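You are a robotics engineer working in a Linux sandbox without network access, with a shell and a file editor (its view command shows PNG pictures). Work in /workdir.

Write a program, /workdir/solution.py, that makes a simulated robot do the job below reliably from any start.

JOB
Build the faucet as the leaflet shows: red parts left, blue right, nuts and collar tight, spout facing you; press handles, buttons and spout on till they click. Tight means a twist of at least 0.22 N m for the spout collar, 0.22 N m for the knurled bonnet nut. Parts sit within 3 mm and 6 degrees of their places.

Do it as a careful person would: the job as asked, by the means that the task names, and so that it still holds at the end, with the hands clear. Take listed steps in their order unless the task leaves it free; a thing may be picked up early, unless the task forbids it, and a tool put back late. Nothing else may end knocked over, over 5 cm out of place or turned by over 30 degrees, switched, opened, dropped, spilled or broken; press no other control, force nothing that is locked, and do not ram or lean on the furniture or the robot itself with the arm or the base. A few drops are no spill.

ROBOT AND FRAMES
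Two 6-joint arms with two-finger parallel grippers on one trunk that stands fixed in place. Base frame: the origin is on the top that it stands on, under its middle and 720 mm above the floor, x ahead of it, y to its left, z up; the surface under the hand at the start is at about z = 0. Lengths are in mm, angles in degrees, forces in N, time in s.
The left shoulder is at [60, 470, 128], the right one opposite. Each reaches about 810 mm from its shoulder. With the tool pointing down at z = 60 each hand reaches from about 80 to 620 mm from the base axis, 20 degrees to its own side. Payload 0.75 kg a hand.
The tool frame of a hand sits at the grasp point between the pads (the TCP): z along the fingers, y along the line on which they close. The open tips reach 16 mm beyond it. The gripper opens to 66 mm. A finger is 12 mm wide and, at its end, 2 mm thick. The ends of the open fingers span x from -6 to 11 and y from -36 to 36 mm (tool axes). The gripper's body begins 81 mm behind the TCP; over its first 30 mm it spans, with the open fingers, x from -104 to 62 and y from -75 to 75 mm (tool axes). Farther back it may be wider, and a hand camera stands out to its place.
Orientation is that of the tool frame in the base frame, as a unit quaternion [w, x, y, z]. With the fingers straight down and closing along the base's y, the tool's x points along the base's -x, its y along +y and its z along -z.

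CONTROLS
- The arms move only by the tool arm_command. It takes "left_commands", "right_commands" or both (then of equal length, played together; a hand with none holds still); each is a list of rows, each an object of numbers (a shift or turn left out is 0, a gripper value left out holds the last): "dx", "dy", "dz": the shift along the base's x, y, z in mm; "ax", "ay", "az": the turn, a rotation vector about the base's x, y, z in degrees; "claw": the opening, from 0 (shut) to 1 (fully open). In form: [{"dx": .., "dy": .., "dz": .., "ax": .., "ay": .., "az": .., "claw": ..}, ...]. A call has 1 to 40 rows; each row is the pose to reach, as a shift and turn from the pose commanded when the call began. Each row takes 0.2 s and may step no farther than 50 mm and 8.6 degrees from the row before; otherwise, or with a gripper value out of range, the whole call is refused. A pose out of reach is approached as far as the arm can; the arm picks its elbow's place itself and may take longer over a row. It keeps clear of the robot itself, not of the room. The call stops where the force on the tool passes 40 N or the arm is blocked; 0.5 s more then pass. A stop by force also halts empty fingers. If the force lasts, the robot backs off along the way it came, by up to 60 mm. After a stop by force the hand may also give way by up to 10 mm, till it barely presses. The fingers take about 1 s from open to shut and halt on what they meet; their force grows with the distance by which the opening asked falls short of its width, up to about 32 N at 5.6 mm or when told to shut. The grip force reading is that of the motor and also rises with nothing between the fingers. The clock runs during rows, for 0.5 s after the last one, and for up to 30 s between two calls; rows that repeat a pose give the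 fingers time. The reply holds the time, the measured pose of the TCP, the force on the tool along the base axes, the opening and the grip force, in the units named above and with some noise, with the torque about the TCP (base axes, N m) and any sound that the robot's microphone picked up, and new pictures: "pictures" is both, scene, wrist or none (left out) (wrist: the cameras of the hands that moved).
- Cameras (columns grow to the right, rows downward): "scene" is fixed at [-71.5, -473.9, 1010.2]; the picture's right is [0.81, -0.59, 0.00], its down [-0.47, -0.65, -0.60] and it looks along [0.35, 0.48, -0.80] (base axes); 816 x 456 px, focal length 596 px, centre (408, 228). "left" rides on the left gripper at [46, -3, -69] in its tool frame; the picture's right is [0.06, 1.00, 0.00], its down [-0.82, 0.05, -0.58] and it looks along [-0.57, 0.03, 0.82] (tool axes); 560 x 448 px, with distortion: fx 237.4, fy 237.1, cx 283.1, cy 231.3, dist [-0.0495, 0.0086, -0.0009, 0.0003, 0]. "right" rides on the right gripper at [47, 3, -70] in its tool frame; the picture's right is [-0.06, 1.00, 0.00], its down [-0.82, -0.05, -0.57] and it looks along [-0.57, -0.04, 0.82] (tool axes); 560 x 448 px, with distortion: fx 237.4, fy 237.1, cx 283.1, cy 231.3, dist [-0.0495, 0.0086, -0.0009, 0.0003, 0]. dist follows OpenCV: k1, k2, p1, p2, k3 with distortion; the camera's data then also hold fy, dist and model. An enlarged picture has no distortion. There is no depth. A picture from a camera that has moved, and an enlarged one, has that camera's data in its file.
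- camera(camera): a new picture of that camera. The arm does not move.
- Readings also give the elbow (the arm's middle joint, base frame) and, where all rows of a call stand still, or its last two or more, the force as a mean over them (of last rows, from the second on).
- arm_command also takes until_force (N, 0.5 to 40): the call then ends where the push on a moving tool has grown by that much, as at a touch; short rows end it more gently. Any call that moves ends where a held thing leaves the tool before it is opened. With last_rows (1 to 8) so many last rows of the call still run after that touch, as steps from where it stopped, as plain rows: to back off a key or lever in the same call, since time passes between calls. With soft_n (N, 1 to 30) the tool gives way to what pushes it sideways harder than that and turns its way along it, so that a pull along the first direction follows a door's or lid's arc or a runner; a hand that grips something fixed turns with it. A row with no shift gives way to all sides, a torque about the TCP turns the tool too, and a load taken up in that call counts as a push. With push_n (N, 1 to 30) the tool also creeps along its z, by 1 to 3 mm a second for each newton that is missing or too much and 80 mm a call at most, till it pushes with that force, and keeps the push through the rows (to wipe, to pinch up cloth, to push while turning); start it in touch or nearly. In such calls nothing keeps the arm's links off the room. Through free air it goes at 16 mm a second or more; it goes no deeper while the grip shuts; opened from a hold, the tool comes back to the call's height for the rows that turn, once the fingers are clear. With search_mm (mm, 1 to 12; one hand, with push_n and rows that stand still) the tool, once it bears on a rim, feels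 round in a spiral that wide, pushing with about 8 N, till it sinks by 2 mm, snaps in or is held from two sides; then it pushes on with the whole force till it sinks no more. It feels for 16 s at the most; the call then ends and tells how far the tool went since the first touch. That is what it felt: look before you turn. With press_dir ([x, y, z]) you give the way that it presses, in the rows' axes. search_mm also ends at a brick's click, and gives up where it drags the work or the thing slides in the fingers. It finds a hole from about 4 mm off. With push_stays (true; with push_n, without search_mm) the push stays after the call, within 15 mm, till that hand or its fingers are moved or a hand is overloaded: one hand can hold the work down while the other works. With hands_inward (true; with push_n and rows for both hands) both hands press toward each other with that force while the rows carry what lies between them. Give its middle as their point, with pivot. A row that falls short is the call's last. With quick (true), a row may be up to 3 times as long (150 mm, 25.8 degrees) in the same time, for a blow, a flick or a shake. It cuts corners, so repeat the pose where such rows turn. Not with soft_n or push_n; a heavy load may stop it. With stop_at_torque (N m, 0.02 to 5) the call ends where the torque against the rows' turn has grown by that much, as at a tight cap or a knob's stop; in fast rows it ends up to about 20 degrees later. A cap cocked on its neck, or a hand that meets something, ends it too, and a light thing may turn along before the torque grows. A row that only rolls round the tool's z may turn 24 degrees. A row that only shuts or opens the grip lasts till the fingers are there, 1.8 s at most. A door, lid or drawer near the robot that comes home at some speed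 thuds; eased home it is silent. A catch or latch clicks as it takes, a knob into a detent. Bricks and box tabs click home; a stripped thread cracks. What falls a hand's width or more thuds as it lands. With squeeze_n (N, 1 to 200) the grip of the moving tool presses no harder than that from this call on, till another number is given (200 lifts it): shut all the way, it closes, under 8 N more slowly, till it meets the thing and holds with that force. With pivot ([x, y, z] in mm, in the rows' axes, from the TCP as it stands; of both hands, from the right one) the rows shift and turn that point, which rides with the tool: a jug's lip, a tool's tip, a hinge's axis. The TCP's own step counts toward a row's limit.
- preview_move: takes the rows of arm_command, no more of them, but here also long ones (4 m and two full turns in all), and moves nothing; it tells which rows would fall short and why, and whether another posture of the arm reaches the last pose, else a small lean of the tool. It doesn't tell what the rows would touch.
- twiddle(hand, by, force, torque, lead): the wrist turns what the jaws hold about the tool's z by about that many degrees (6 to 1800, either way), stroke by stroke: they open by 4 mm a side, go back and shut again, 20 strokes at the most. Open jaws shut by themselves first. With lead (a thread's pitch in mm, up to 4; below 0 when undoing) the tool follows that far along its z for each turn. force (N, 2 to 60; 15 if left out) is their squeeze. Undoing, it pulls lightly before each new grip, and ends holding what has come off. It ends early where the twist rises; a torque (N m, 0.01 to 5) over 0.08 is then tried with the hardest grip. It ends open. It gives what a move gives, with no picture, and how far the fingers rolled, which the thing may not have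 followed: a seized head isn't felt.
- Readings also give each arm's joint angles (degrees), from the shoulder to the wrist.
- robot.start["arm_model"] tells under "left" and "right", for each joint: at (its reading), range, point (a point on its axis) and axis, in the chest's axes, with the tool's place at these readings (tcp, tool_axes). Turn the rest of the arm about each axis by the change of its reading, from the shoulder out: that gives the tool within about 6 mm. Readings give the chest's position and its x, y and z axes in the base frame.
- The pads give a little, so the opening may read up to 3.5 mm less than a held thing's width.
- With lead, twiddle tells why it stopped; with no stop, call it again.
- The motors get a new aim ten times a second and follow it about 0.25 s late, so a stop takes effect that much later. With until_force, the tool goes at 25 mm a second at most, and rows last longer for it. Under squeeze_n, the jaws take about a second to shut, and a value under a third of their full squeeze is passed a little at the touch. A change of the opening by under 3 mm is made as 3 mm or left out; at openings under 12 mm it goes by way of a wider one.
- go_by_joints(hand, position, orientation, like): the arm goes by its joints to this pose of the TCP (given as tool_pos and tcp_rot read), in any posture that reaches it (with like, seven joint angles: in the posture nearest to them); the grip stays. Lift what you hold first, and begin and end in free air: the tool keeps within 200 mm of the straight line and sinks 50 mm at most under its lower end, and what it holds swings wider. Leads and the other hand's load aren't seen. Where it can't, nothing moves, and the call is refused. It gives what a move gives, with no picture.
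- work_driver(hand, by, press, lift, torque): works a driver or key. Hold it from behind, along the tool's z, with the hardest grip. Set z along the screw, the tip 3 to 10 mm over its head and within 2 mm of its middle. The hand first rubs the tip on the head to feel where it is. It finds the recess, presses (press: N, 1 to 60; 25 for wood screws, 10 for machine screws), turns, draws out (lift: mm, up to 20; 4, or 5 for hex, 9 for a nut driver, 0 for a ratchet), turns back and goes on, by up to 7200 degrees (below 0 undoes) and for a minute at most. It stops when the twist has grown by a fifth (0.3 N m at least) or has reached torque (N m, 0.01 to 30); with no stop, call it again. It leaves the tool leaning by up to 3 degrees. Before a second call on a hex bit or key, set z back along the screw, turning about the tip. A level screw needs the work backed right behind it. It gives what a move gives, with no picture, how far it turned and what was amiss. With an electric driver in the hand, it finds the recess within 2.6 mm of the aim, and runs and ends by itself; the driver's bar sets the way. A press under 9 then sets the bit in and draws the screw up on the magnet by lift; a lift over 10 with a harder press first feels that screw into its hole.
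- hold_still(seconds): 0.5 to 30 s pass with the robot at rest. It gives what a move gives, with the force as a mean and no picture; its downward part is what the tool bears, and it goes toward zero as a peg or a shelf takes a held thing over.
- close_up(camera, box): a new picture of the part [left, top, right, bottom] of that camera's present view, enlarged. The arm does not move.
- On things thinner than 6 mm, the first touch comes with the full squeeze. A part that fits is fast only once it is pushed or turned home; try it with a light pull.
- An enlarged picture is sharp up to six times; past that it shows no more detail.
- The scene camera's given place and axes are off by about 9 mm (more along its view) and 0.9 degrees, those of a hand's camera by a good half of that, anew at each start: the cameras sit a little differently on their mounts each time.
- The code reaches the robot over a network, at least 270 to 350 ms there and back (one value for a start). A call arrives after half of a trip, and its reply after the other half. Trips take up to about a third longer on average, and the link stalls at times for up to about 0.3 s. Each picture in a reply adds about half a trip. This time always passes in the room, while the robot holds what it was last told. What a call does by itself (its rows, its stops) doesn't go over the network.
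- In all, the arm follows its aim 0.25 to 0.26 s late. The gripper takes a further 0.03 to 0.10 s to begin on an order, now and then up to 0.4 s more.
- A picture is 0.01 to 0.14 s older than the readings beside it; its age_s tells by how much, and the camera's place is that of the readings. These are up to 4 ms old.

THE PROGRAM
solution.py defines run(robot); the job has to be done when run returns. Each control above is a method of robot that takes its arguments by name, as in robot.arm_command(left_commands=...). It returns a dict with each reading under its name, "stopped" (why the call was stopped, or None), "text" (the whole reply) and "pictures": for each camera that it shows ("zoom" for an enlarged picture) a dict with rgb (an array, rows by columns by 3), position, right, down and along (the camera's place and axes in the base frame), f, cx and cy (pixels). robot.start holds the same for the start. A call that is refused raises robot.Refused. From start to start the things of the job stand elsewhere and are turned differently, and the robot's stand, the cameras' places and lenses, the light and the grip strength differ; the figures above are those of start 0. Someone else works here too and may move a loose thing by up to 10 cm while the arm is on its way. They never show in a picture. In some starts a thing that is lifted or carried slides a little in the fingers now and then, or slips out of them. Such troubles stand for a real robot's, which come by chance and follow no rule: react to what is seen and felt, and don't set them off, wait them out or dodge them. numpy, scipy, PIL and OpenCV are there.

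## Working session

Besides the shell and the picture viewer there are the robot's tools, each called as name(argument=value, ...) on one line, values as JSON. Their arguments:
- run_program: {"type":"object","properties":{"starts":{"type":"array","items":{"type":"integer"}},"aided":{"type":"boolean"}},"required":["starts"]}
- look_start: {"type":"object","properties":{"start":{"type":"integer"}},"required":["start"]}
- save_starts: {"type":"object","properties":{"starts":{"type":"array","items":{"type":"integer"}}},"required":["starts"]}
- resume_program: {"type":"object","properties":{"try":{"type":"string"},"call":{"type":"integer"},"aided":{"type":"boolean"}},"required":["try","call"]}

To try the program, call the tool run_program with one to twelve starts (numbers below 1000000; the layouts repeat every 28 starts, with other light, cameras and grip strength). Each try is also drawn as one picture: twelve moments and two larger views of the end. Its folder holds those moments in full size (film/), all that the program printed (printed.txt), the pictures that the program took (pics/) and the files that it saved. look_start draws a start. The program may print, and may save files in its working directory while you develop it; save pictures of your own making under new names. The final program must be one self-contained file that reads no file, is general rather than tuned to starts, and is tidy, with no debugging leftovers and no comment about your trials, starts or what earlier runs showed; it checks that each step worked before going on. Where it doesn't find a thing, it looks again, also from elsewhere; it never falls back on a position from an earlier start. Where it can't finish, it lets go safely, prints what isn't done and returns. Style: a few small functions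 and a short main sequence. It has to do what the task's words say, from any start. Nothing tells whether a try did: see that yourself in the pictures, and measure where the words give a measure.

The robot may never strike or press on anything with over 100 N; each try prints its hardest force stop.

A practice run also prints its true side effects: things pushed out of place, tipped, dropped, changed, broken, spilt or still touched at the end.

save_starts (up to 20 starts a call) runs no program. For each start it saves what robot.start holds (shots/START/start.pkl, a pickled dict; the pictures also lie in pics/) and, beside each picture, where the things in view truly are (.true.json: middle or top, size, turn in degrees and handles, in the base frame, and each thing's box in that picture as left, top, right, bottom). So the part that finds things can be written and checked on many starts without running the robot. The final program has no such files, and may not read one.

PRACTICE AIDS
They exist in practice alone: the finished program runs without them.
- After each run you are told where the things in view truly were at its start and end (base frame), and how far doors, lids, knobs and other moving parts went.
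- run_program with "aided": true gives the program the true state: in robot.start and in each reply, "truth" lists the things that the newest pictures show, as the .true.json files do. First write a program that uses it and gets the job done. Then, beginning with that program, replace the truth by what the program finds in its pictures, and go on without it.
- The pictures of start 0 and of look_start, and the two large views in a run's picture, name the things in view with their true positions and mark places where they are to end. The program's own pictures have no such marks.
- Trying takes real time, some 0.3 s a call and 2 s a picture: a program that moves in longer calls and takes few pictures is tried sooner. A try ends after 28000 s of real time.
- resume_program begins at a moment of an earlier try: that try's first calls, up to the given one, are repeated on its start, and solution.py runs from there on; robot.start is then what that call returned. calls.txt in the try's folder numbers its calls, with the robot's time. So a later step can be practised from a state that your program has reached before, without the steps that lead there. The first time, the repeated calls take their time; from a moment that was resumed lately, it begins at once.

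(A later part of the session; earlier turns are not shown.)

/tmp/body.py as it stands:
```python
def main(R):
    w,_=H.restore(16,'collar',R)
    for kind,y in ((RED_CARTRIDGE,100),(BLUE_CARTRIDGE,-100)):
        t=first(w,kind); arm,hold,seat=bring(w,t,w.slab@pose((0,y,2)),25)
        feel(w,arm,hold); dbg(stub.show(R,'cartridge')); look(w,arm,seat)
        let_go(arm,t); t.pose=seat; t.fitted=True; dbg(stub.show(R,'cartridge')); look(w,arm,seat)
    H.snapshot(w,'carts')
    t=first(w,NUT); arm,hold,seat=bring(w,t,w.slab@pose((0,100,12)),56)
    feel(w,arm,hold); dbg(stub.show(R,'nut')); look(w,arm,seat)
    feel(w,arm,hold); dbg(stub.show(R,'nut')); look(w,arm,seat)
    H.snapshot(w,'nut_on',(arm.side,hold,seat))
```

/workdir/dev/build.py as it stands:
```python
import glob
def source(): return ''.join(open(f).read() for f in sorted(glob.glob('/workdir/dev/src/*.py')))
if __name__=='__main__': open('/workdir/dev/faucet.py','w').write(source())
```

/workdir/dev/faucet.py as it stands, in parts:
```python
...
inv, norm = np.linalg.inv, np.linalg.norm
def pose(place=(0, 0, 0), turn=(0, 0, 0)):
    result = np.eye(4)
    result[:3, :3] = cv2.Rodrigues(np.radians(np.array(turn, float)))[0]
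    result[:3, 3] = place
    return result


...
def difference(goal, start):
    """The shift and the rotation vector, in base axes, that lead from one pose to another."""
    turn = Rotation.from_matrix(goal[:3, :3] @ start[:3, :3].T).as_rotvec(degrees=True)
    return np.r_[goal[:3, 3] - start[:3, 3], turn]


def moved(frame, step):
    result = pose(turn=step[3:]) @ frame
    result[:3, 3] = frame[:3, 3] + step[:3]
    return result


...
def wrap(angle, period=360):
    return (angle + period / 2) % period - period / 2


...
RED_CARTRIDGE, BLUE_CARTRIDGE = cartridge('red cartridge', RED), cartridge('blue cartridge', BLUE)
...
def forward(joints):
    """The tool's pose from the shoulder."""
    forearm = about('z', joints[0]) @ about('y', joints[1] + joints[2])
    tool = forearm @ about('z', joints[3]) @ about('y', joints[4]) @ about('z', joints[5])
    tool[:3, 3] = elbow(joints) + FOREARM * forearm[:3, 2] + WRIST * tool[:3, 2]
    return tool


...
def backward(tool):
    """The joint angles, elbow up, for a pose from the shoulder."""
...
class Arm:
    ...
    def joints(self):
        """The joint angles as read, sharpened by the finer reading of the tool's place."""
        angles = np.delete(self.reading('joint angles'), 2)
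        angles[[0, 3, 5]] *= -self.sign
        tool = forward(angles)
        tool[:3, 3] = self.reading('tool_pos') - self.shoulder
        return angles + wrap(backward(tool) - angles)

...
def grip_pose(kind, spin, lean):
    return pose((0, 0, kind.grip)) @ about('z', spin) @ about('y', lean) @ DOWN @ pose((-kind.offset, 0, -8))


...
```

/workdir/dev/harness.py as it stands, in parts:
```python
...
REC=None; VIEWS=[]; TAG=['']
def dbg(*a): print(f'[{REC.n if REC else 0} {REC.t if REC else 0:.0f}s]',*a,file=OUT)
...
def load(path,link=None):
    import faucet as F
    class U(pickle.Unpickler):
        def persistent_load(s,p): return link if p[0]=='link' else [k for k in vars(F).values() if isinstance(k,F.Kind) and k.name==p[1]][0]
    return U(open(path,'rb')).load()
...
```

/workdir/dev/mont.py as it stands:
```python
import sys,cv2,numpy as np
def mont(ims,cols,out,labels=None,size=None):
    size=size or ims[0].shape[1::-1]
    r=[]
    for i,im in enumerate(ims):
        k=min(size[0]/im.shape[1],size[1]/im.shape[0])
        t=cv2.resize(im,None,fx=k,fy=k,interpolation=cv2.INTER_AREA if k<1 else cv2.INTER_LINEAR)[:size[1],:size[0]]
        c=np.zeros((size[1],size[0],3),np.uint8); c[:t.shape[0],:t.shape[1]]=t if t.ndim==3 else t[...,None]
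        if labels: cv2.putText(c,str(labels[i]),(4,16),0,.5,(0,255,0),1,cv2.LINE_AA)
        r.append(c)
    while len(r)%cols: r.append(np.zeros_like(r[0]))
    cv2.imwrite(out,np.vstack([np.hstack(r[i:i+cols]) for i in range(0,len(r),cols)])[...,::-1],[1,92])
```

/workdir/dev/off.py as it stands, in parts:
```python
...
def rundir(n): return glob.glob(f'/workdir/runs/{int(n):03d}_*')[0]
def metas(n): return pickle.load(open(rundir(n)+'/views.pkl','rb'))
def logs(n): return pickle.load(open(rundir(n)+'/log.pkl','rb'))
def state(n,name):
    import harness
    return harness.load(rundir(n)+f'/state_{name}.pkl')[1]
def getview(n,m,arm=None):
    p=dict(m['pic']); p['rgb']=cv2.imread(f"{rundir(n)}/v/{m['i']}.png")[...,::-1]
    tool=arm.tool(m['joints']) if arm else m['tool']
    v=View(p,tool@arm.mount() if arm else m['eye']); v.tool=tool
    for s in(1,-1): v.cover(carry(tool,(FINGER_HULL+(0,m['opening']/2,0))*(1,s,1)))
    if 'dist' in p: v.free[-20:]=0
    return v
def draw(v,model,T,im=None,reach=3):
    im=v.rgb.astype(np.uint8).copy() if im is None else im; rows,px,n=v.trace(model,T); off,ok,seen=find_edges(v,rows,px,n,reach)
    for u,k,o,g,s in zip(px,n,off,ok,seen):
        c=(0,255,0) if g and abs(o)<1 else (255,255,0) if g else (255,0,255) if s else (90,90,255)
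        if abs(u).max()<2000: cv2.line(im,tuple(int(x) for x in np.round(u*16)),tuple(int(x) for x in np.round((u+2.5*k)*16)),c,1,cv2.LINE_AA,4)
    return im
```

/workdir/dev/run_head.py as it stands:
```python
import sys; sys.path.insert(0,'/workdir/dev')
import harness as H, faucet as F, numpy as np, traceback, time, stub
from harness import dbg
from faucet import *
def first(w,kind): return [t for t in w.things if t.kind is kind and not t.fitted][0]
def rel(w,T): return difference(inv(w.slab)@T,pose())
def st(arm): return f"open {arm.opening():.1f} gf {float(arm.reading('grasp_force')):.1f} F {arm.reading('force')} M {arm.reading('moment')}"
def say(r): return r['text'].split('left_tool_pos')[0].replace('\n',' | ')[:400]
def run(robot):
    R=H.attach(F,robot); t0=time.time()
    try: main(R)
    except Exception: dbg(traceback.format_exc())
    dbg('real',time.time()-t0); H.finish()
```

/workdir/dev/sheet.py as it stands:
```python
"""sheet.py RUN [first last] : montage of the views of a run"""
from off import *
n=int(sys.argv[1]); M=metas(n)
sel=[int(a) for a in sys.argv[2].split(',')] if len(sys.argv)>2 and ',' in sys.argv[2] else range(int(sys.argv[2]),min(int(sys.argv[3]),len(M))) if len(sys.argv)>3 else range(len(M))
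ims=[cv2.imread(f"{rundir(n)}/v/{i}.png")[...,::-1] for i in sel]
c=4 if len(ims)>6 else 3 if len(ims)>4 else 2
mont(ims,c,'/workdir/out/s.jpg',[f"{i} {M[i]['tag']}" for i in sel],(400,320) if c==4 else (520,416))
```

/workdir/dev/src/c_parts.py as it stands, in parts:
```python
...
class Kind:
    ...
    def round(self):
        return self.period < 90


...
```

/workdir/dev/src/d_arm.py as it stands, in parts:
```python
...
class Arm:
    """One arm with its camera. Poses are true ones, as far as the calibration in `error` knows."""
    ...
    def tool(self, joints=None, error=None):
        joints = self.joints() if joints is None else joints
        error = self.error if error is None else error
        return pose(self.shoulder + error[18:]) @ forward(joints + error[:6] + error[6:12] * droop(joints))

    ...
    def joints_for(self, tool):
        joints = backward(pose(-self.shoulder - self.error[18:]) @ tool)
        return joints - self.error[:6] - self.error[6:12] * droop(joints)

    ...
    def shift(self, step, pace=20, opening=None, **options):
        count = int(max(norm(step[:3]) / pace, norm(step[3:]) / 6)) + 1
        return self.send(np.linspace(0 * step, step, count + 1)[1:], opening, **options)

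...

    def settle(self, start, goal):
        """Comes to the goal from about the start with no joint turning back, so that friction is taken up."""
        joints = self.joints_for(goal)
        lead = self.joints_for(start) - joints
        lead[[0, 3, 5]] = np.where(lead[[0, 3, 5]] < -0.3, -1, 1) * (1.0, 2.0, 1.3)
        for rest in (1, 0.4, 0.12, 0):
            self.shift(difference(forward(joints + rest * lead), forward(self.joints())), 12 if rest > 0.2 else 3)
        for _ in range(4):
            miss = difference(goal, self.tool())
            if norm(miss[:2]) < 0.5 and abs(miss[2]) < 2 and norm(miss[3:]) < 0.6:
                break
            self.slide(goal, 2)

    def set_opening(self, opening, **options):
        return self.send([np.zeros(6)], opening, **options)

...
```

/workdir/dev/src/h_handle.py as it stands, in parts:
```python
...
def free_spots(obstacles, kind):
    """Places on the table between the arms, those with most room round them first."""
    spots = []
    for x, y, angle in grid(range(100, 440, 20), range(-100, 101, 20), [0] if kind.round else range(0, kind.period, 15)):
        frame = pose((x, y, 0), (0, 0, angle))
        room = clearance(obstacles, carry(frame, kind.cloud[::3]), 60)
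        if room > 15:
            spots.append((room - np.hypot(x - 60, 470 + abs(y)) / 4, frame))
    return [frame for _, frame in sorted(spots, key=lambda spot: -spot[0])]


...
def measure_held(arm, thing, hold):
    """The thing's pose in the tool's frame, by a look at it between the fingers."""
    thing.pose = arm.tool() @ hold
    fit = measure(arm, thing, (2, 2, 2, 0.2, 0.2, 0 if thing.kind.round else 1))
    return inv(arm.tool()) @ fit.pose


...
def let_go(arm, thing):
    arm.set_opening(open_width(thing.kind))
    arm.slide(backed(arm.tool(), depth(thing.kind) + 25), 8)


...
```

```bash
cd /workdir && cat runs/017_start0/dbg.txt; dev/py dev/sheet.py 17
```

```text
[153 0s] PLAN red cartridge right False cost 7.6 lean 0 [100.  80.   0.] 6.9s
[158 586s]    fit v 0 <lambda> share 0.72 47 at [ 284.6  -237.03   12.23] moved [ 0.09 -0.09  0.01 -0.01 -0.14 -0.  ]
[171 603s]    fit v 1 <lambda> share 0.48 24 at [ 280.64 -242.04   39.2 ] moved [ 0.03  0.13 -0.1   0.01  0.02 -0.  ]
[171 603s] picked open 10.5 gf 32.2 F [-0.7 -0.1 -6.7] M [ 0.18 -0.19  0.03] [-0.13 -0.02 -7.11  0.2  -0.55 -0.15]
[173 609s]    fit v 2 <lambda> share 0.51 25 at [104.66  83.06  32.91] moved [ 0.07  0.11 -0.2  -0.01  0.01 -0.  ]
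[185 628s] set down [ 0.42 -0.05  8.56 -0.31  0.12  0.34] [('red valve cartridge', [104.0, 81.0, 33.0], -52.0, 0, [0.0, 66.0]), ('blue valve cartridge', [179.0, 49.0, 33.0], -166.0, 0, [0.0, 66.0])]
[185 628s] PLAN red cartridge left True cost 0.4 lean 0 [281.03 162.17  52.  ] 0.3s
[189 640s]    fit v 3 <lambda> share 0.30 20 at [101.06  84.82   9.57] moved [ 0.2   2.65 -0.09 -0.02  0.13 -0.  ]
[189 640s] Traceback (most recent call last):
  File "solution.py", line 11, in run
    try: main(R)
         ~~~~^^^
  File "solution.py", line 33, in main
    t=first(w,kind); arm,hold,seat=bring(w,t,w.slab@pose((0,y,2)),25)
                                   ~~~~~^^^^^^^^^^^^^^^^^^^^^^^^^^^^^
  File "solution.py", line 24, in bring
    hold=pick(w,thing,move); dbg('picked',st(arm),difference(hold,inv(move.grip)))
  File "/workdir/dev/faucet.py", line 848, in pick
    raise Trouble(f'the {kind.name} is not where it was seen')
faucet.Trouble: the red cartridge is not where it was seen

[189 640s] real 31.106339931488037
```

View /workdir/out/s.jpg

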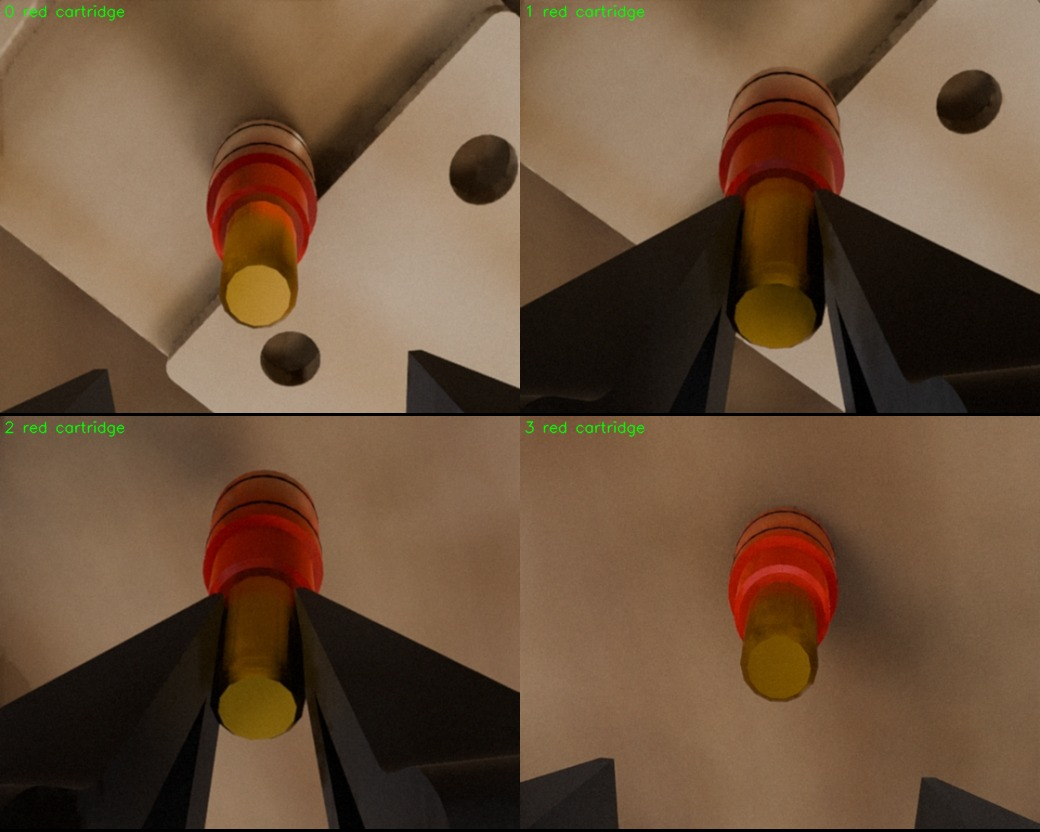

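```bash
cd /workdir && cat > /tmp/a.py <<'EOF'
from off import *
M=metas(17); ims=[]
for m,T in zip(M,[pose((284.6,-237.03,12.23)),None,None,pose((101,82.5,0))]):
    v=getview(17,m)
    if T is None: T=m['tool']@inv(grip_pose(RED_CARTRIDGE,0,0))
    ims.append(cv2.resize(draw(v,RED_CARTRIDGE.edges,T),None,fx=1,fy=1)); print(v.rgb.shape,v.focus,v.grain)
mont(ims,2,'/workdir/out/s.jpg')
for n,name,kw,r in logs(17):
    if 158<n<186 and 'right_tool_pos' in r: print(n,r['right_tool_pos'],r['right_force'],r['right_grip_width'],len(kw['right_commands']),np.array(list(kw['right_commands'][-1].values())))
EOF
dev/py /tmp/a.py
```

```text
(445, 560, 3) [1004.2 1004.2] 2
(445, 560, 3) [809. 809.] 1.8475665372875318
(445, 560, 3) [772.7 772.7] 1.805640482693777
(445, 560, 3) [1032.1 1032.1] 2
159 [275.7, -229.2, 123.8] [1.9, 1.6, 4.9] 34.0 2 [-8.48 11.2  -7.94  0.71  1.36 -1.31]
160 [279.8, -229.8, 109.4] [0.7, 2.3, 3.4] 34.0 2 [  5.36  -4.08 -14.87  -0.61  -0.75   0.53]
161 [282.9, -237.6, 101.7] [1.1, 1.9, 3.6] 34.0 4 [ 3.62 -5.96 -7.21 -0.9  -0.74  0.83]
162 [284.1, -237.5, 99.4] [0.4, 0.9, 3.8] 34.0 1 [ 1.49  0.75 -2.39  0.1  -0.11 -0.13]
163 [284.0, -237.6, 99.2] [-0.3, 0.9, 3.5] 34.0 1 [ 0.29  0.65 -0.09 -0.04  0.04 -0.12]
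164 [284.0, -237.4, 98.3] [-1.8, 0.7, 3.1] 34.0 1 [ 0.39  0.75  0.11 -0.04  0.04 -0.11]
165 [283.9, -237.5, 97.6] [-4.2, -3.5, -1.2] 34.0 1 [ 0.39  0.55  1.01  0.1  -0.1  -0.11]
166 [283.7, -237.8, 97.7] [-5.5, -5.0, -2.2] 34.0 1 [ 0.49  0.65  1.71  0.17 -0.17 -0.01]
167 [286.7, -234.3, 83.0] [0.7, 0.9, 4.5] 34.0 4 [  0.71   0.92 -19.4    0.29  -0.34   0.02]
168 [284.8, -236.2, 73.2] [0.6, 0.9, 4.9] 34.0 6 [-2.28 -2.58 -9.7  -0.34  0.58  0.08]
169 [284.4, -236.6, 71.6] [1.8, 2.5, 4.0] 10.5 1 [0. 0. 0. 0. 0. 0. 0.]
170 [281.0, -240.9, 93.1] [-0.7, -0.1, -6.7] 10.5 4 [-0.23 -0.   30.02  0.03  0.03  0.09]
172 [109.1, 84.4, 85.9] [1.7, 7.7, 3.0] 10.5 16 [-175.31  321.55  -10.39   -0.75   -1.07  -29.65]
174 [91.5, 81.9, 71.1] [1.3, 16.1, 1.6] 10.5 2 [-19.81  -1.67  -7.58   0.07   3.58  -0.9 ]
175 [93.6, 81.6, 62.3] [0.3, 21.7, 1.9] 10.5 1 [ 7.77  0.33 -5.58  0.7  -0.92  0.81]
176 [106.3, 82.3, 62.0] [0.6, 9.7, 0.4] 10.5 4 [10.32  0.21 -2.71  0.34 -1.17 -0.19]
177 [106.2, 82.8, 61.8] [1.3, 16.7, 7.6] 10.5 2 [-0.4  -0.71 -4.95 -0.3  -0.16  0.17]
178 [106.2, 82.4, 61.8] [1.2, 18.0, 8.3] 10.5 3 [-0.3  -1.21 -4.75 -0.48  0.05  0.05]
179 [106.2, 81.5, 61.9] [-1.3, -5.5, 6.4] 10.5 3 [-0.3  -0.81 -4.75 -0.88  0.09  0.07]
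180 [106.2, 82.0, 61.8] [-0.8, -4.0, 9.1] 10.5 3 [-0.3   0.09 -4.85 -0.77  0.18  0.06]
181 [106.3, 82.0, 61.6] [-1.8, -10.2, 13.2] 10.5 3 [-0.3  -0.41 -4.75 -0.37  0.14  0.14]
182 [106.4, 81.8, 61.6] [-0.9, -6.1, 7.9] 10.5 6 [0. 0. 0. 0. 0. 0.]
183 [106.5, 82.4, 64.4] [-1.1, -17.2, -2.6] 33.6 1 [0.   0.   0.   0.   0.   0.   0.52]
184 [106.5, 79.5, 103.8] [-1.8, -21.6, -4.0] 33.6 7 [ 0.3   0.82 50.99  0.   -0.    0.17]
```

View /workdir/out/s.jpg

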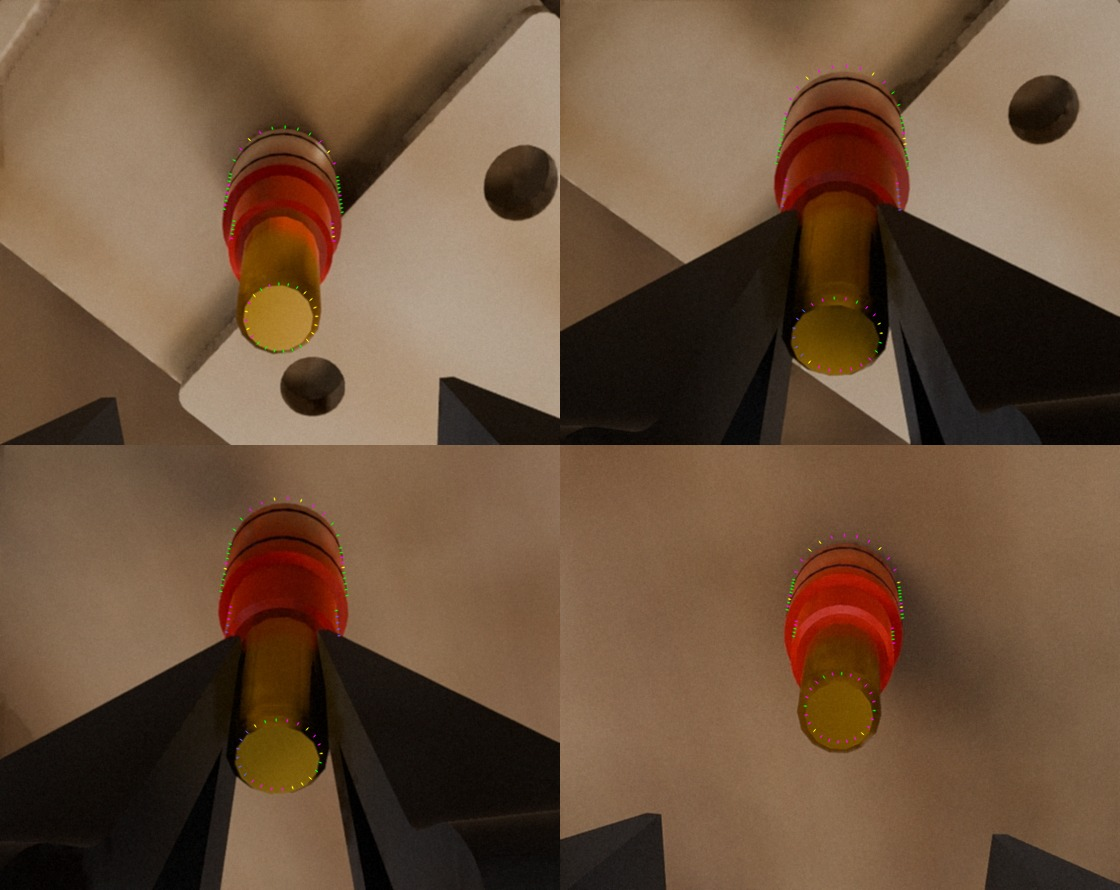

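```bash
cd /workdir && cat > /tmp/a.py <<'EOF'
from off import *
import matplotlib; matplotlib.use('Agg'); import matplotlib.pyplot as plt
EOF
dev/py /tmp/a.py; cat > dev/play.py <<'EOF'
from off import *
class L: pass
def series(runs,side):
    w=state(13,'surveyed'); arm=[a for a in w.arms if a.side==side][0]; arm.link=L()
    st=pickle.load(open(f"/workdir/shots/{rundir(runs[0][0]).split('start')[1]}/start.pkl",'rb')); arm.link.readings=st
    q=arm.joints(); cmd=forward(q); out=[]
    for run,lo,hi in runs:
        for n,name,kw,r in logs(run):
            if not lo<n<=hi or 'left_tool_pos' not in r: continue
            rows=kw.get(side+'_commands')
            if name=='twiddle' and kw['hand']!=side: continue
            if rows is None and name!='twiddle': continue
            arm.link.readings=r; q0=q; q=arm.joints(); special=name=='twiddle' or 'push_n' in kw or r['stopped']
            if special: cmd=forward(q); out.append((n,q,q-q0,q*0,q*0,1)); continue
            steps=[np.array([x[k] for k in('dx','dy','dz','ax','ay','az')]) for x in rows]
            prev=backward(moved(cmd,steps[-2]) if len(steps)>1 else cmd)
            cmd=moved(cmd,steps[-1]); qc=q+wrap(backward(cmd)-q)
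            out.append((n,q,q-q0,qc-q,wrap(qc-prev),0))
    return out
if __name__=='__main__':
    for side,runs in(('left',[(13,0,77),(15,77,103)]),('right',[(13,0,77),(17,153,176)])):
        print(side)
        for n,q,dq,e,last,sp in series(runs,side):
            if abs(dq).max()>0.001: print(n,q.round(0),'dq',dq.round(1),'cmd-q',e,'last',''.join('+' if x>0 else '-' for x in last))
EOF
dev/py dev/play.py | sed 's/  */ /g' | awk 'NR%1==0' | cut -c1-150 | sed -n '8,200p'
```

```text
28 [ -87. 21. 30. 20. 125. -123.] dq [-2.3 0.4 -0.7 2. 0.4 -8.9] cmd-q [ 0.51 -2.09 3.22 -1.16 -2.26 -0.73] last ------
29 [ -87. 21. 30. 21. 125. -123.] dq [-0. -0. 0. 0.1 -0. 0.1] cmd-q [ 0.54 -2.08 3.21 -1.26 -2.24 -0.78] last ------
30 [-69. 6. 62. 5. 103. 30.] dq [ 17.4 -15. 31.1 -15.8 -21.5 153.3] cmd-q [-0.15 -1.61 1.03 0.65 -0.7 0.09] last +-+--+
31 [-61. 0. 73. -2. 92. 112.] dq [ 8.7 -5.4 11.6 -6.2 -11.1 81.5] cmd-q [-0.21 -2.04 1.54 0.58 -1.68 0.03] last ------
32 [-61. 0. 73. -2. 92. 112.] dq [ 0. -0. 0. -0. -0. 0.] cmd-q [-0.22 -2.02 1.51 0.59 -1.68 0.02] last ------
33 [ 22. -0. 66. 0. 109. 44.] dq [ 82.6 -0.6 -7.5 1.6 16.6 -67.5] cmd-q [-0.2 -1.34 0.9 0.63 -0.61 -0.37] last +-+++-
34 [ 74. -3. 73. -0. 111. 1.] dq [ 52.5 -3.1 6.9 -0.3 2.3 -43.3] cmd-q [-0.26 -1.15 0.82 0.38 -0.31 -0.24] last +-+---
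35 [ 74. -4. 73. -0. 111. 1.] dq [ 0. -0.1 0.1 -0. 0. 0. ] cmd-q [-0.27 -1.09 0.69 0.38 -0.34 -0.25] last ------
36 [ 24. -6. 77. -1. 108. -0.] dq [-50.1 -2.8 4.3 -1.3 -3.5 -1.1] cmd-q [-0.26 -1.05 0.3 0.11 -0.01 -0.1 ] last ------
37 [ 24. -6. 77. -1. 108. -0.] dq [-0. -0. 0. 0. -0. -0.] cmd-q [-0.26 -1.03 0.27 0.11 -0.01 -0.09] last ------
38 [-26. -7. 77. -2. 108. -0.] dq [-50.1 -0.5 0.4 -0.4 0.2 0.1] cmd-q [-0.12 -0.37 -0.53 0.24 0.11 0.01] last ------
39 [-26. -7. 77. -2. 108. -0.] dq [ 0. 0. -0.1 -0. 0. -0. ] cmd-q [-0.12 -0.38 -0.48 0.24 0.07 0.01] last ------
40 [-75. -6. 76. -2. 108. 0.] dq [-49.3 0.4 -0.9 0.1 0.3 0.6] cmd-q [-0.32 -0.55 0.14 0.24 -0.19 -0.12] last ------
41 [-75. -7. 76. -2. 108. 0.] dq [ 0. -0. 0. -0. -0. 0.] cmd-q [-0.33 -0.53 0.12 0.24 -0.19 -0.12] last ------
42 [-60. 11. 60. -2. 93. 1.] dq [ 14.9 17.3 -16.4 0. -15.5 0.1] cmd-q [-0.19 -0.13 -0.46 0.3 -0.19 -0.16] last ------
43 [-60. 11. 60. -2. 93. 1.] dq [ 0. 0. -0.1 -0. 0.1 0. ] cmd-q [-0.19 -0.17 -0.35 0.3 -0.25 -0.16] last ------
44 [-15. 11. 59. -2. 93. 0.] dq [44.8 0.3 -1. 0.2 0.2 -0.2] cmd-q [-0.01 -0.02 -0.27 0.14 -0.17 -0.1 ] last ------
45 [-15. 11. 59. -2. 93. 0.] dq [ 0. 0.1 -0.2 -0. 0.2 0. ] cmd-q [-0.02 -0.15 -0.03 0.14 -0.38 -0.1 ] last ------
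46 [35. 4. 70. -2. 90. 0.] dq [50.2 -7. 10.9 -0.3 -3.2 0. ] cmd-q [-0.15 -1.9 1.1 0.3 -0.26 -0.16] last ------
47 [35. 4. 70. -2. 90. 0.] dq [-0. -0.1 0.1 0. -0.1 0. ] cmd-q [-0.14 -1.8 0.98 0.3 -0.13 -0.17] last ------
48 [-59. 13. 83. -1. 82. -40.] dq [-94. 8.8 12.8 1.1 -8. -40.2] cmd-q [ 0.03 0.8 -0.25 -0.13 -0.14 0.24] last ------
49 [-58. 14. 83. -2. 81. -38.] dq [ 1.3 1.4 0.4 -0.8 -0.7 1.9] cmd-q [ 0.12 0.74 -0.23 -0.31 -0.18 0.1 ] last +++--+
50 [-58. 14. 83. -2. 81. -38.] dq [-0. 0.1 0. 0. 0. -0. ] cmd-q [ 0.12 0.69 -0.25 -0.31 -0.21 0.1 ] last ------
51 [-77. 26. 67. 17. 91. 45.] dq [-19.6 11.5 -15.5 18.6 10. 83.3] cmd-q [-0.17 0.13 -0.66 0.67 -0.05 -0.19] last ------
52 [-77. 26. 67. 17. 91. 46.] dq [-0. 0. -0.1 -0. 0. 0. ] cmd-q [-0.17 0.11 -0.61 0.67 -0.08 -0.2 ] last ------
53 [-55. 18. 83. -12. 79. -65.] dq [ 22.8 -7.7 15.7 -29.3 -12.1 -110.5] cmd-q [ 0.38 -1.07 -0.16 -0.79 0.05 0.17] last +-+---
54 [ -46. 15. 89. -24. 75. -106.] dq [ 8.7 -3.3 6.1 -11.4 -4.3 -40.7] cmd-q [ 0.54 -1.51 0.56 -1.22 -0.96 0.68] last ------
55 [ -46. 15. 89. -24. 75. -106.] dq [-0. -0. 0. 0. 0. -0.] cmd-q [ 0.54 -1.48 0.54 -1.22 -0.97 0.68] last ------
56 [-64. 38. 43. -4. 99. 11.] dq [-18.5 23.2 -45.8 19.9 24.5 116.5] cmd-q [-0.32 0.3 -1.37 0.69 0.62 -0.02] last -+-+++
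57 [-64. 38. 43. -4. 99. 11.] dq [-0. 0. -0.1 0.1 0. -0. ] cmd-q [-0.3 0.27 -1.32 0.59 0.59 -0. ] last ------
58 [-64. 38. 44. -4. 99. 11.] dq [ 0. -0.1 0.1 0. -0.2 0. ] cmd-q [-0.31 0.35 -1.45 0.59 0.75 -0.02] last ------
59 [-60. 38. 47. -3. 116. 129.] dq [ 4.1 -0.2 3.1 0.6 17. 118.3] cmd-q [ 0.1 -2.68 1.65 0.26 -1.61 0.25] last ------
60 [-60. 38. 47. -3. 116. 129.] dq [ 0. -0. -0. 0. 0. 0.] cmd-q [ 0.09 -2.66 1.67 0.26 -1.66 0.24] last ------
61 [-17. 2. 67. -0. 116. 25.] dq [ 43.8 -36. 20.1 3.1 -0.1 -104.5] cmd-q [-0.25 -1.01 0.07 0.6 0.04 -0.29] last +-+-+-
62 [ -5. -8. 72. -0. 116. -3.] dq [ 11.9 -9.6 5.4 0. 0.2 -27.6] cmd-q [-0.16 -0.69 0.51 0.18 -0.24 -0.34] last ------
78 [-29. 1. 122. -1. 55. -36.] dq [-24.5 8.3 49.7 -1. -60.7 -33.1] cmd-q [-0.21 1. -0.22 -0.3 -0.49 -0.12] last ------
80 [-28. 2. 123. -1. 54. -34.] dq [ 1.2 1.1 1.1 0. -1.7 1.8] cmd-q [ 0.06 0.98 -0.34 -0.04 -0.05 0.24] last ++++-+
81 [-28. 3. 124. -1. 51. -34.] dq [-0.3 1.7 1. -0.5 -2.2 -0.3] cmd-q [ 0.01 1.01 -0.29 -0.51 -0.33 0.14] last -++---
82 [-28. 4. 124. -2. 50. -35.] dq [-0.2 1.1 0.5 -1. -1.7 -0.3] cmd-q [-0.06 0.78 -0.13 -0.55 -0.24 0.03] last -++---
83 [-29. 4. 125. -3. 49. -35.] dq [-0.1 0.1 0.6 -0.6 -0.8 -0.1] cmd-q [-0.13 0.81 -0.34 -0.2 0.05 -0.12] last -++---
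84 [-29. 4. 125. -3. 49. -36.] dq [-0.3 0. 0. 0.5 0.3 -0.8] cmd-q [ 0.13 0.81 -0.55 -0.35 0.06 0.52] last -+-++-
85 [-29. 4. 125. -3. 49. -35.] dq [ 0. -0. 0. -0. -0. 0.5] cmd-q [ 0.37 0.83 -0.79 -0.49 0.1 0.66] last ++--++
86 [-29. 5. 125. -3. 49. -35.] dq [ 0.1 0.1 -0. 0. 0.1 0.1] cmd-q [ 0.48 0.76 -1. -0.65 0.09 0.67] last ++--++
87 [-29. 5. 125. -3. 49. -35.] dq [ 0.1 0. -0. -0. 0. 0.1] cmd-q [ 0.53 0.68 -1.17 -0.8 0.06 0.63] last +----+
88 [-28. 5. 125. -3. 48. -34.] dq [ 0.3 0.9 -0.1 -0.8 -1.5 0.5] cmd-q [ 0.22 0.7 -0.71 -0.19 -0.01 0.08] last +++--+
89 [-28. 6. 126. -3. 46. -35.] dq [-0.1 0.4 0.8 0.3 -1.4 -0.5] cmd-q [-0.02 1.03 -0.68 0.13 0.35 -0. ] last -+++--
90 [-28. 6. 126. -3. 46. -35.] dq [-0.1 0. 0. 0.1 0.1 -0.1] cmd-q [ 0.03 0.99 -0.68 0.02 0.28 0.06] last ------
91 [-28. 4. 124. -3. 53. -35.] dq [ 0. -2.2 -1.8 0.1 6.1 -0.4] cmd-q [ 0.03 -0.63 -0.99 0.01 0.1 0.31] last ---++-
93 [-60. 23. 73. -4. 82. 30.] dq [-32. 19.8 -50.4 -0.7 29.8 65.5] cmd-q [-0.2 0.21 -1.31 0.61 0.38 -0.23] last ------
95 [-60. 23. 73. -4. 82. 30.] dq [-0. -0. 0. -0. -0.1 0. ] cmd-q [-0.2 0.22 -1.34 0.61 0.5 -0.23] last ------
96 [-60. 23. 74. 0. 82. 30.] dq [-0. 0. 0.5 3.7 -0.7 -0.2] cmd-q [-0.36 0.15 -0.32 0.81 0.09 -0.18] last --++--
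97 [-61. 24. 76. -0. 79. 29.] dq [-0.9 0.4 2.5 -0.3 -2.2 -0.7] cmd-q [-0.2 0.18 -0.2 0.13 -0.24 -0.3 ] last -++---
98 [-61. 24. 77. -2. 78. 29.] dq [-0.1 0.4 0.9 -1.4 -1.3 -0.6] cmd-q [-0.27 0.01 -0.15 0.28 -0.3 -0.2 ] last -++---
99 [-61. 24. 78. -2. 77. 29.] dq [-0. 0.1 0.5 -0.3 -0.7 0.1] cmd-q [-0.45 -0.18 -0.29 0.49 -0.05 -0.33] last --+---
100 [-62. 24. 78. -2. 77. 29.] dq [-0.1 -0. 0.1 -0. -0.1 0. ] cmd-q [-0.53 -0.33 -0.53 0.71 0.26 -0.47] last ---++-
101 [-62. 24. 78. -2. 78. 29.] dq [-0.4 -0.1 0.1 0.3 0.7 -0.1] cmd-q [-0.23 -0.42 -0.85 0.62 -0.1 -0.52] last ---++-
102 [-62. 24. 78. -2. 78. 28.] dq [ 0. 0. -0.3 -0. -0.2 -0.4] cmd-q [ 0.06 -0.56 -0.9 0.53 -0.3 -0.19] last +-----
103 [-62. 24. 77. -2. 78. 29.] dq [ 0.2 -0.1 -0.2 -0. -0.2 0.3] cmd-q [ 0.19 -0.63 -0.73 0.44 -0.28 -0.13] last +----+
right
2 [ 58. 17. 44. -1. 119. 46.] dq [ 57.9 19.3 -34.9 -0.6 15.2 45.7] cmd-q [-0.03 -0.54 0.6 0.68 -0.53 0.49] last ------
3 [ 58. 17. 44. -1. 119. 46.] dq [-0. -0. -0. 0. -0. -0.] cmd-q [-0.03 -0.53 0.65 0.68 -0.49 0.5 ] last ------
4 [ 46. 19. 40. 23. 108. -56.] dq [ -12.3 2.4 -4.6 23.9 -10.7 -101.4] cmd-q [ 0.03 -0.6 0.68 -0.41 -0.51 -0.66] last ------
5 [ 46. 19. 40. 23. 108. -56.] dq [ 0. 0. 0. -0. -0. -0.] cmd-q [ 0.02 -0.6 0.66 -0.41 -0.49 -0.66] last ------
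6 [ 90. 18. 41. -21. 110. 117.] dq [ 44. -0.9 1.1 -44. 1.5 172.2] cmd-q [-0.25 -2.66 2.43 0.56 -1.93 0.99] last +-+--+
7 [ 92. 18. 41. -23. 110. 126.] dq [ 2.4 -0.3 0.4 -2.5 -0.1 9.4] cmd-q [-0.37 -2.59 2.37 0.84 -2.05 0.75] last ------
8 [ 92. 18. 41. -23. 110. 126.] dq [-0. -0. -0. -0. 0. -0.] cmd-q [-0.35 -2.56 2.37 0.84 -2.07 0.77] last ------
9 [ 69. 28. 28. -1. 112. -34.] dq [ -23.1 10. -13.3 21.8 2.4 -160.4] cmd-q [ 0. -0.71 1. -0.35 -0.86 -0.46] last -+-+--
10 [ 67. 29. 27. 0. 112. -51.] dq [ -2.1 1. -1. 1.7 -0.5 -17. ] cmd-q [ 0.05 -1.2 1.79 -0.48 -1.14 -0.24] last ------
11 [ 67. 29. 27. 0. 111. -51.] dq [-0. -0.2 0.3 0. -0.2 -0. ] cmd-q [ 0.06 -1.04 1.51 -0.48 -0.92 -0.23] last ------
12 [ -2. 0. 72. -15. 113. 15.] dq [-69.1 -28.6 44.8 -15.6 1.9 66.7] cmd-q [-0.1 -1. 0.57 0.27 0.19 0.62] last ------
13 [ -2. 0. 72. -15. 113. 15.] dq [-0. 0. 0. -0. 0.1 -0. ] cmd-q [-0.1 -1.02 0.56 0.27 0.12 0.64] last ------
14 [ 24. -5. 75. 1. 111. -1.] dq [ 26. -5.7 2.7 16.1 -2.4 -16.6] cmd-q [-0.11 -0.83 0.45 0.24 -0.21 -0.28] last ------
15 [ 24. -6. 75. 1. 111. -1.] dq [-0. -0.1 0.2 -0. -0.2 -0.1] cmd-q [-0.1 -0.69 0.24 0.24 -0.04 -0.18] last ------
16 [ 74. -6. 75. 1. 110. -3.] dq [49.8 -0.6 0.2 0.2 -0.4 -1.1] cmd-q [ 0.06 -0.18 0.18 -0.12 0.02 -0.08] last ------
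17 [ 74. -6. 75. 1. 110. -3.] dq [ 0. 0. -0. 0. 0. 0.] cmd-q [ 0.05 -0.21 0.23 -0.12 -0.01 -0.08] last ------
18 [59. 12. 58. 1. 96. -3.] dq [-15. 17.8 -17. -0.1 -14.6 -0.2] cmd-q [ 0.11 0.48 -1.12 -0.11 0.08 0.2 ] last ------
19 [59. 12. 58. 1. 96. -3.] dq [ 0. -0. 0. -0. -0.1 0. ] cmd-q [ 0.1 0.51 -1.14 -0.11 0.17 0.19] last ------
20 [14. 13. 56. 1. 96. -2.] dq [-44.5 1.4 -2.6 -0.3 0.5 0.7] cmd-q [ 0.11 -0.06 -0.15 0.06 -0.04 0.16] last ------
21 [14. 13. 56. 1. 96. -2.] dq [ 0. -0.1 0.1 -0. -0.1 0. ] cmd-q [ 0.1 -0. -0.22 0.06 0.08 0.16] last ------
22 [ 4. -10. 77. 1. 113. 2.] dq [-10.4 -23.2 21.1 0.1 16.8 4.5] cmd-q [ 0.11 -0.33 0.19 0.01 0.48 0.23] last ------
63 [ 64. 41. 40. 0. 100. 37.] dq [ 60.5 50.8 -36.9 -0.3 -12.6 34.3] cmd-q [-0.5 1. -2.59 0.55 1.06 -0.2 ] last ------
64 [ 64. 41. 40. 0. 100. 37.] dq [-0. 0.1 -0.1 -0. 0.1 -0. ] cmd-q [-0.47 0.94 -2.47 0.55 0.99 -0.17] last ------
65 [ 80. 46. 30. -20. 99. -51.] dq [ 16.1 5.3 -9.3 -19.9 -1.2 -87.8] cmd-q [ 0.13 -0.25 -0.21 -0.92 -0.14 0.24] last ------
67 [61. 39. 48. 12. 91. 74.] dq [-19.5 -7. 18.1 31. -7.8 125.4] cmd-q [-0.58 -1.92 0.89 1.15 -0.91 -0.39] last --++-+
68 [ 54. 38. 52. 22. 89. 113.] dq [-6.7 -1.5 3.9 10.7 -2.1 39.1] cmd-q [-0.39 -2.48 1.94 1.21 -1.9 -0.83] last ------
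69 [ 54. 37. 53. 22. 89. 113.] dq [-0. -0.2 0.3 0. -0.2 -0.1] cmd-q [-0.39 -2.31 1.65 1.21 -1.69 -0.78] last ------
70 [ 68. 41. 39. 3. 84. -13.] dq [ 14.4 3.6 -14.1 -19.5 -5.3 -126.1] cmd-q [ 0.18 0.05 -1.02 -0.24 0.35 -0.12] last ++----
71 [ 68. 41. 38. 3. 84. -13.] dq [ 0.1 0.2 -0.3 -0.1 -0.1 0.1] cmd-q [ 0.09 -0.12 -0.75 -0.11 0.45 -0.2 ] last ------
72 [ 68. 41. 38. 3. 84. -13.] dq [ 0. -0. 0.1 0. -0.1 -0.1] cmd-q [ 0.09 -0.1 -0.82 -0.11 0.5 -0.1 ] last ------
73 [ 67. 39. 41. 2. 104. -130.] dq [ -1.6 -2.1 2.3 -0.4 20.4 -116.9] cmd-q [ 0.14 -3.25 2.37 -0.8 -2.32 -0.25] last ------
74 [ 67. 39. 41. 2. 104. -130.] dq [ 0. 0. -0.2 0. 0.1 0. ] cmd-q [ 0.14 -3.28 2.53 -0.8 -2.44 -0.25] last ------
75 [ 20. 5. 61. -1. 117. -30.] dq [-47.1 -34.4 20.9 -3.7 12.5 100. ] cmd-q [ 0.07 -1.14 0.9 -0.47 -0.03 0.23] last --++++
76 [ 4. -7. 70. -1. 120. 2.] dq [-15.3 -11.2 8.3 0.1 3.2 31.7] cmd-q [-0.42 -1.03 1.12 0.35 -0.14 0.16] last ------
77 [ 3. -11. 78. 1. 114. 3.] dq [-1.5 -4.4 7.8 2.3 -5.8 0.5] cmd-q [-0.38 -0.96 1.28 0.42 -0.71 -0.13] last --++-+
157 [ 45. -4. 113. 2. 71. -61.] dq [ 41.8 7.1 35.9 0.7 -43.3 -64. ] cmd-q [ 0.37 0.4 0.36 -0.53 -0.54 0.82] last -+++--
159 [ 46. -3. 114. 3. 70. -59.] dq [ 1.5 1.1 0.4 1.4 -1. 2.3] cmd-q [ 0.38 0.51 0.27 -0.31 -0.6 0.73] last ++++-+
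160 [ 46. -2. 115. 3. 67. -59.] dq [-0.4 1.3 1.4 -0.3 -2.9 -0.4] cmd-q [ 0.19 0.39 0.51 -1.03 -0.56 0.31] last -++---
161 [ 46. -1. 117. 1. 66. -60.] dq [-0.5 0.2 1.4 -1.5 -1.2 -1. ] cmd-q [ 0.22 0.57 0.21 -0.81 -0.6 0.54] last -++---
162 [ 45. -1. 117. 1. 65. -61.] dq [-0.1 0.2 0.2 0. -0.6 -0.1] cmd-q [ 0.27 0.73 0.03 -0.82 -0.53 0.71] last -++--+
163 [ 45. -1. 117. 1. 65. -61.] dq [ 0. -0. 0.1 -0. -0. 0. ] cmd-q [ 0.31 0.9 -0.19 -0.81 -0.42 0.87] last ++-+++
164 [ 45. -1. 117. 1. 65. -61.] dq [ 0. 0.2 -0.1 -0. 0.1 0. ] cmd-q [ 0.33 0.84 -0.34 -0.81 -0.35 1. ] last ++-+++
165 [ 45. -1. 117. 1. 65. -60.] dq [ 0. 0.1 0. 0. -0. 0.1] cmd-q [ 0.35 0.69 -0.52 -0.81 -0.26 1.04] last +---++
166 [ 45. -1. 117. 1. 65. -60.] dq [-0. 0.1 -0.1 -0. 0.2 0.1] cmd-q [ 0.38 0.48 -0.61 -0.82 -0.41 0.98] last +---++
167 [ 46. 1. 118. 1. 61. -60.] dq [ 0.2 1.4 1.4 -0.2 -3.9 0.3] cmd-q [ 0.24 0.72 0.1 -0.64 -0.71 0.71] last +++--+
168 [ 46. 1. 119. 1. 60. -60.] dq [-0. 0.8 1.2 0.1 -1.5 -0. ] cmd-q [ 0.14 0.7 0.11 -0.54 -0.55 0.42] last -+++--
169 [ 46. 2. 119. 1. 60. -60.] dq [ 0. 0.2 0.1 0. -0.1 -0. ] cmd-q [ 0.14 0.51 -0.01 -0.54 -0.44 0.42] last ------
170 [ 45. -0. 117. 1. 65. -60.] dq [-0.1 -2.1 -2. -0.1 5.6 -0.1] cmd-q [ 0.22 -0.2 -0.98 -0.41 -0.16 0.45] last +--++-
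172 [85. 47. 44. -0. 90. 9.] dq [ 39.6 47.4 -73.6 -1.4 25.2 69.2] cmd-q [-0.21 -0.14 -0.2 0.29 -0.01 0.33] last +-++-+
174 [86. 47. 47. 3. 88. 11.] dq [ 0.6 -0.1 3. 3.3 -2. 2. ] cmd-q [-0.08 -0.9 -0.17 0.59 0.01 -0.19] last +-++-+
175 [86. 47. 49. 3. 86. 10.] dq [-0.1 -0.2 2. -0.3 -2.1 -1.3] cmd-q [-0.46 -1.14 -0.36 0.02 0.03 -0.25] last --+---
176 [85. 46. 49. 1. 85. 9.] dq [-0.9 -0.2 0.5 -1.2 -0.9 -0.5] cmd-q [-0.24 -0.98 -0.19 0.09 -0.03 -0.18] last --+---Traceback (most recent call last):
  File "/tmp/a.py", line 2, in <module>
    import matplotlib; matplotlib.use('Agg'); import matplotlib.pyplot as plt
    ^^^^^^^^^^^^^^^^^
ModuleNotFoundError: No module named 'matplotlib'
```

```bash
cd /workdir && python3 - <<'EOF'
p='dev/play.py'; s=open(p).read()
s=s.replace("cmd=forward(q); out=[]","cmd=forward(q); cmd[:3,:3]=DOWN[:3,:3]; cmd[:3,3]+=off; out=[]").replace("def series(runs,side):","def series(runs,side,off=0):")
s=s[:s.index("if __name__")]+'''
if __name__=='__main__':
    for side,runs in(('left',[(13,0,77),(15,77,103)]),('right',[(13,0,77),(17,153,176)])):
        def fit(off,show=False):
            S=[x for x in series(runs,side,off) if not x[5]]; res=[]
            for j in range(6):
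                A=[];b=[]
                for n,q,dq,e,last,sp in S:
                    if abs(dq[j])>0.25 and dq[j]*last[j]>0:
                        r=np.radians(q); A.append([np.sign(dq[j]),1,np.sin(r[1]+.2) if j==1 else 0,np.sin(r[1]+r[2]) if j in(1,2) else 0,np.sin(r[1]+r[2]+r[4]) if j in(1,2,4) else 0]); b.append(e[j])
                A=np.array(A);b=np.array(b); x=np.linalg.lstsq(A,b,rcond=None)[0]; res.append(b-A@x)
                if show: print(side,j,len(b),x,'rms %.2f'%res[-1].std())
            return np.concatenate(res)
        off=least_squares(fit,np.zeros(3),diff_step=None,max_nfev=5).x; print(off); fit(off,True)
        if side=='left':
          for n,q,dq,e,last,sp in series(runs,side,off):
            if n>77: print(n,'dq',dq.round(1),'e',e)
'''
open(p,'w').write(s)
EOF
dev/py dev/play.py | sed 's/  */ /g'
```

```text
[-1.2 0.33 4.05]
left 0 14 [0.08 0.01 0. 0. 0. ] rms 0.11
left 1 16 [ 0.75 -1.64 -1.56 1.48 -0.82] rms 0.12
left 2 18 [ 0.3 0.35 0. -0.75 2.91] rms 0.15
left 3 19 [ 0.13 -0.08 0. 0. 0. ] rms 0.17
left 4 19 [ 0.08 -0.05 0. 0. -0.91] rms 0.17
left 5 19 [ 0.09 -0.05 0. 0. 0. ] rms 0.17
78 dq [-24.5 8.3 49.7 -1. -60.7 -33.1] e [-0.33 -0.04 0.19 -0.16 -0.56 -0.41]
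80 dq [ 1.2 1.1 1.1 0. -1.7 1.8] e [-0.04 -0.08 0.1 0.06 -0.13 -0. ]
81 dq [-0.3 1.7 1. -0.5 -2.2 -0.3] e [-0.09 -0.07 0.19 -0.39 -0.43 -0.14]
82 dq [-0.2 1.1 0.5 -1. -1.7 -0.3] e [-0.18 -0.31 0.37 -0.41 -0.35 -0.27]
83 dq [-0.1 0.1 0.6 -0.6 -0.8 -0.1] e [-0.25 -0.29 0.16 -0.05 -0.07 -0.44]
84 dq [-0.3 0. 0. 0.5 0.3 -0.8] e [ 0. -0.28 -0.04 -0.2 -0.05 0.21]
85 dq [ 0. -0. 0. -0. -0. 0.5] e [ 0.25 -0.27 -0.29 -0.36 -0.01 0.36]
86 dq [ 0.1 0.1 -0. 0. 0.1 0.1] e [ 0.36 -0.33 -0.5 -0.51 -0.03 0.37]
87 dq [ 0.1 0. -0. -0. 0. 0.1] e [ 0.41 -0.41 -0.67 -0.66 -0.06 0.32]
88 dq [ 0.3 0.9 -0.1 -0.8 -1.5 0.5] e [ 0.1 -0.39 -0.19 -0.05 -0.15 -0.24]
89 dq [-0.1 0.4 0.8 0.3 -1.4 -0.5] e [-0.14 -0.08 -0.14 0.27 0.2 -0.32]
90 dq [-0.1 0. 0. 0.1 0.1 -0.1] e [-0.09 -0.11 -0.14 0.17 0.14 -0.26]
91 dq [ 0. -2.2 -1.8 0.1 6.1 -0.4] e [-0.09 -1.69 -0.54 0.15 0.01 0.01]
93 dq [-32. 19.8 -50.4 -0.7 29.8 65.5] e [-0.06 -0.34 -1.19 0. 0.44 -0.11]
95 dq [-0. -0. 0. -0. -0.1 0. ] e [-0.05 -0.33 -1.22 0. 0.57 -0.11]
96 dq [-0. 0. 0.5 3.7 -0.7 -0.2] e [-0.21 -0.41 -0.21 0.2 0.16 -0.02]
97 dq [-0.9 0.4 2.5 -0.3 -2.2 -0.7] e [-0.06 -0.41 -0.03 -0.48 -0.19 -0.12]
98 dq [-0.1 0.4 0.9 -1.4 -1.3 -0.6] e [-0.13 -0.6 0.05 -0.32 -0.28 -0.02]
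99 dq [-0. 0.1 0.5 -0.3 -0.7 0.1] e [-0.31 -0.79 -0.09 -0.11 -0.03 -0.15]
100 dq [-0.1 -0. 0.1 -0. -0.1 0. ] e [-0.39 -0.94 -0.34 0.1 0.28 -0.29]
101 dq [-0.4 -0.1 0.1 0.3 0.7 -0.1] e [-0.09 -1.03 -0.66 0.01 -0.08 -0.34]
102 dq [ 0. 0. -0.3 -0. -0.2 -0.4] e [ 0.2 -1.16 -0.72 -0.07 -0.28 -0.01]
103 dq [ 0.2 -0.1 -0.2 -0. -0.2 0.3] e [ 0.33 -1.23 -0.55 -0.17 -0.26 0.06]
[0.73 0.85 4.7 ]
right 0 12 [ 0.07 -0.14 0. 0. 0. ] rms 0.09
right 1 12 [ 0.53 2.58 -0.67 -3.15 0.55] rms 0.12
right 2 16 [ 0.46 -3.32 -0. 2.87 -1.58] rms 0.23
right 3 14 [0.22 0.11 0. 0. 0. ] rms 0.15
right 4 17 [0.22 0.03 0. 0. 0.47] rms 0.17
right 5 14 [ 0.18 -0.05 0. 0. 0. ] rms 0.18
```

```bash
cd /workdir && python3 - <<'EOF'
p='dev/src/d_arm.py'; s=open(p).read()
a=s.index("    def settle("); b=s.index("    def set_opening")
s=s[:a]+'''    def settle(self, start, goal, tolerance=1.3):
        """Comes to the goal from about the start in equal steps of every joint, so that friction is taken up."""
        joints = self.joints_for(goal)
        lead = self.joints_for(start) - joints
        lead[[0, 3, 5]] = np.where(lead[[0, 3, 5]] < -0.3, -1, 1) * (1.3, 2.0, 1.8)
        for _ in range(3):
            for rest in (1, 0.5, 0):
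                self.shift(difference(forward(joints + rest * lead), forward(self.joints())), 20 if rest == 1 else 4)
            if norm((inv(goal) @ self.tool())[:2, 3]) < tolerance:
                break

'''+s[b:]
open(p,'w').write(s)
p='dev/run_mech.py'; s=open(p).read()
s+='''
_mh=F.measure_held
def mh(arm,thing,hold):
    dbg('   held fit',difference(_mh(arm,thing,hold),hold)); H.VIEWS[-1].update(kind=thing.kind.name,guess=arm.tool()@hold,held=True); return hold
F.measure_held=mh
_st=F.Arm.settle
def stl(s,a,b,*k):
    n=H.REC.n; _st(s,a,b,*k); dbg('   settle',H.REC.n-n,difference(s.tool(),b))
F.Arm.settle=stl
'''
open(p,'w').write(s)
p='dev/src/h_handle.py'; s=open(p).read()
s=s.replace("    thing.pose = arm.tool() @ hold\n    let_go(arm, thing)","    thing.pose = moved(spot, difference(arm.tool() @ hold, spot) * (1, 1, 0, 0, 0, 1))\n    let_go(arm, thing)")
s=s.replace("range(100, 440, 20), range(-100, 101, 20)","range(120, 440, 20), range(-100, 101, 20)")
open(p,'w').write(s)
EOF
python3 dev/build.py; cat dev/run_head.py dev/run_mech.py /tmp/body.py > solution.py
```

```text
(no output)
```

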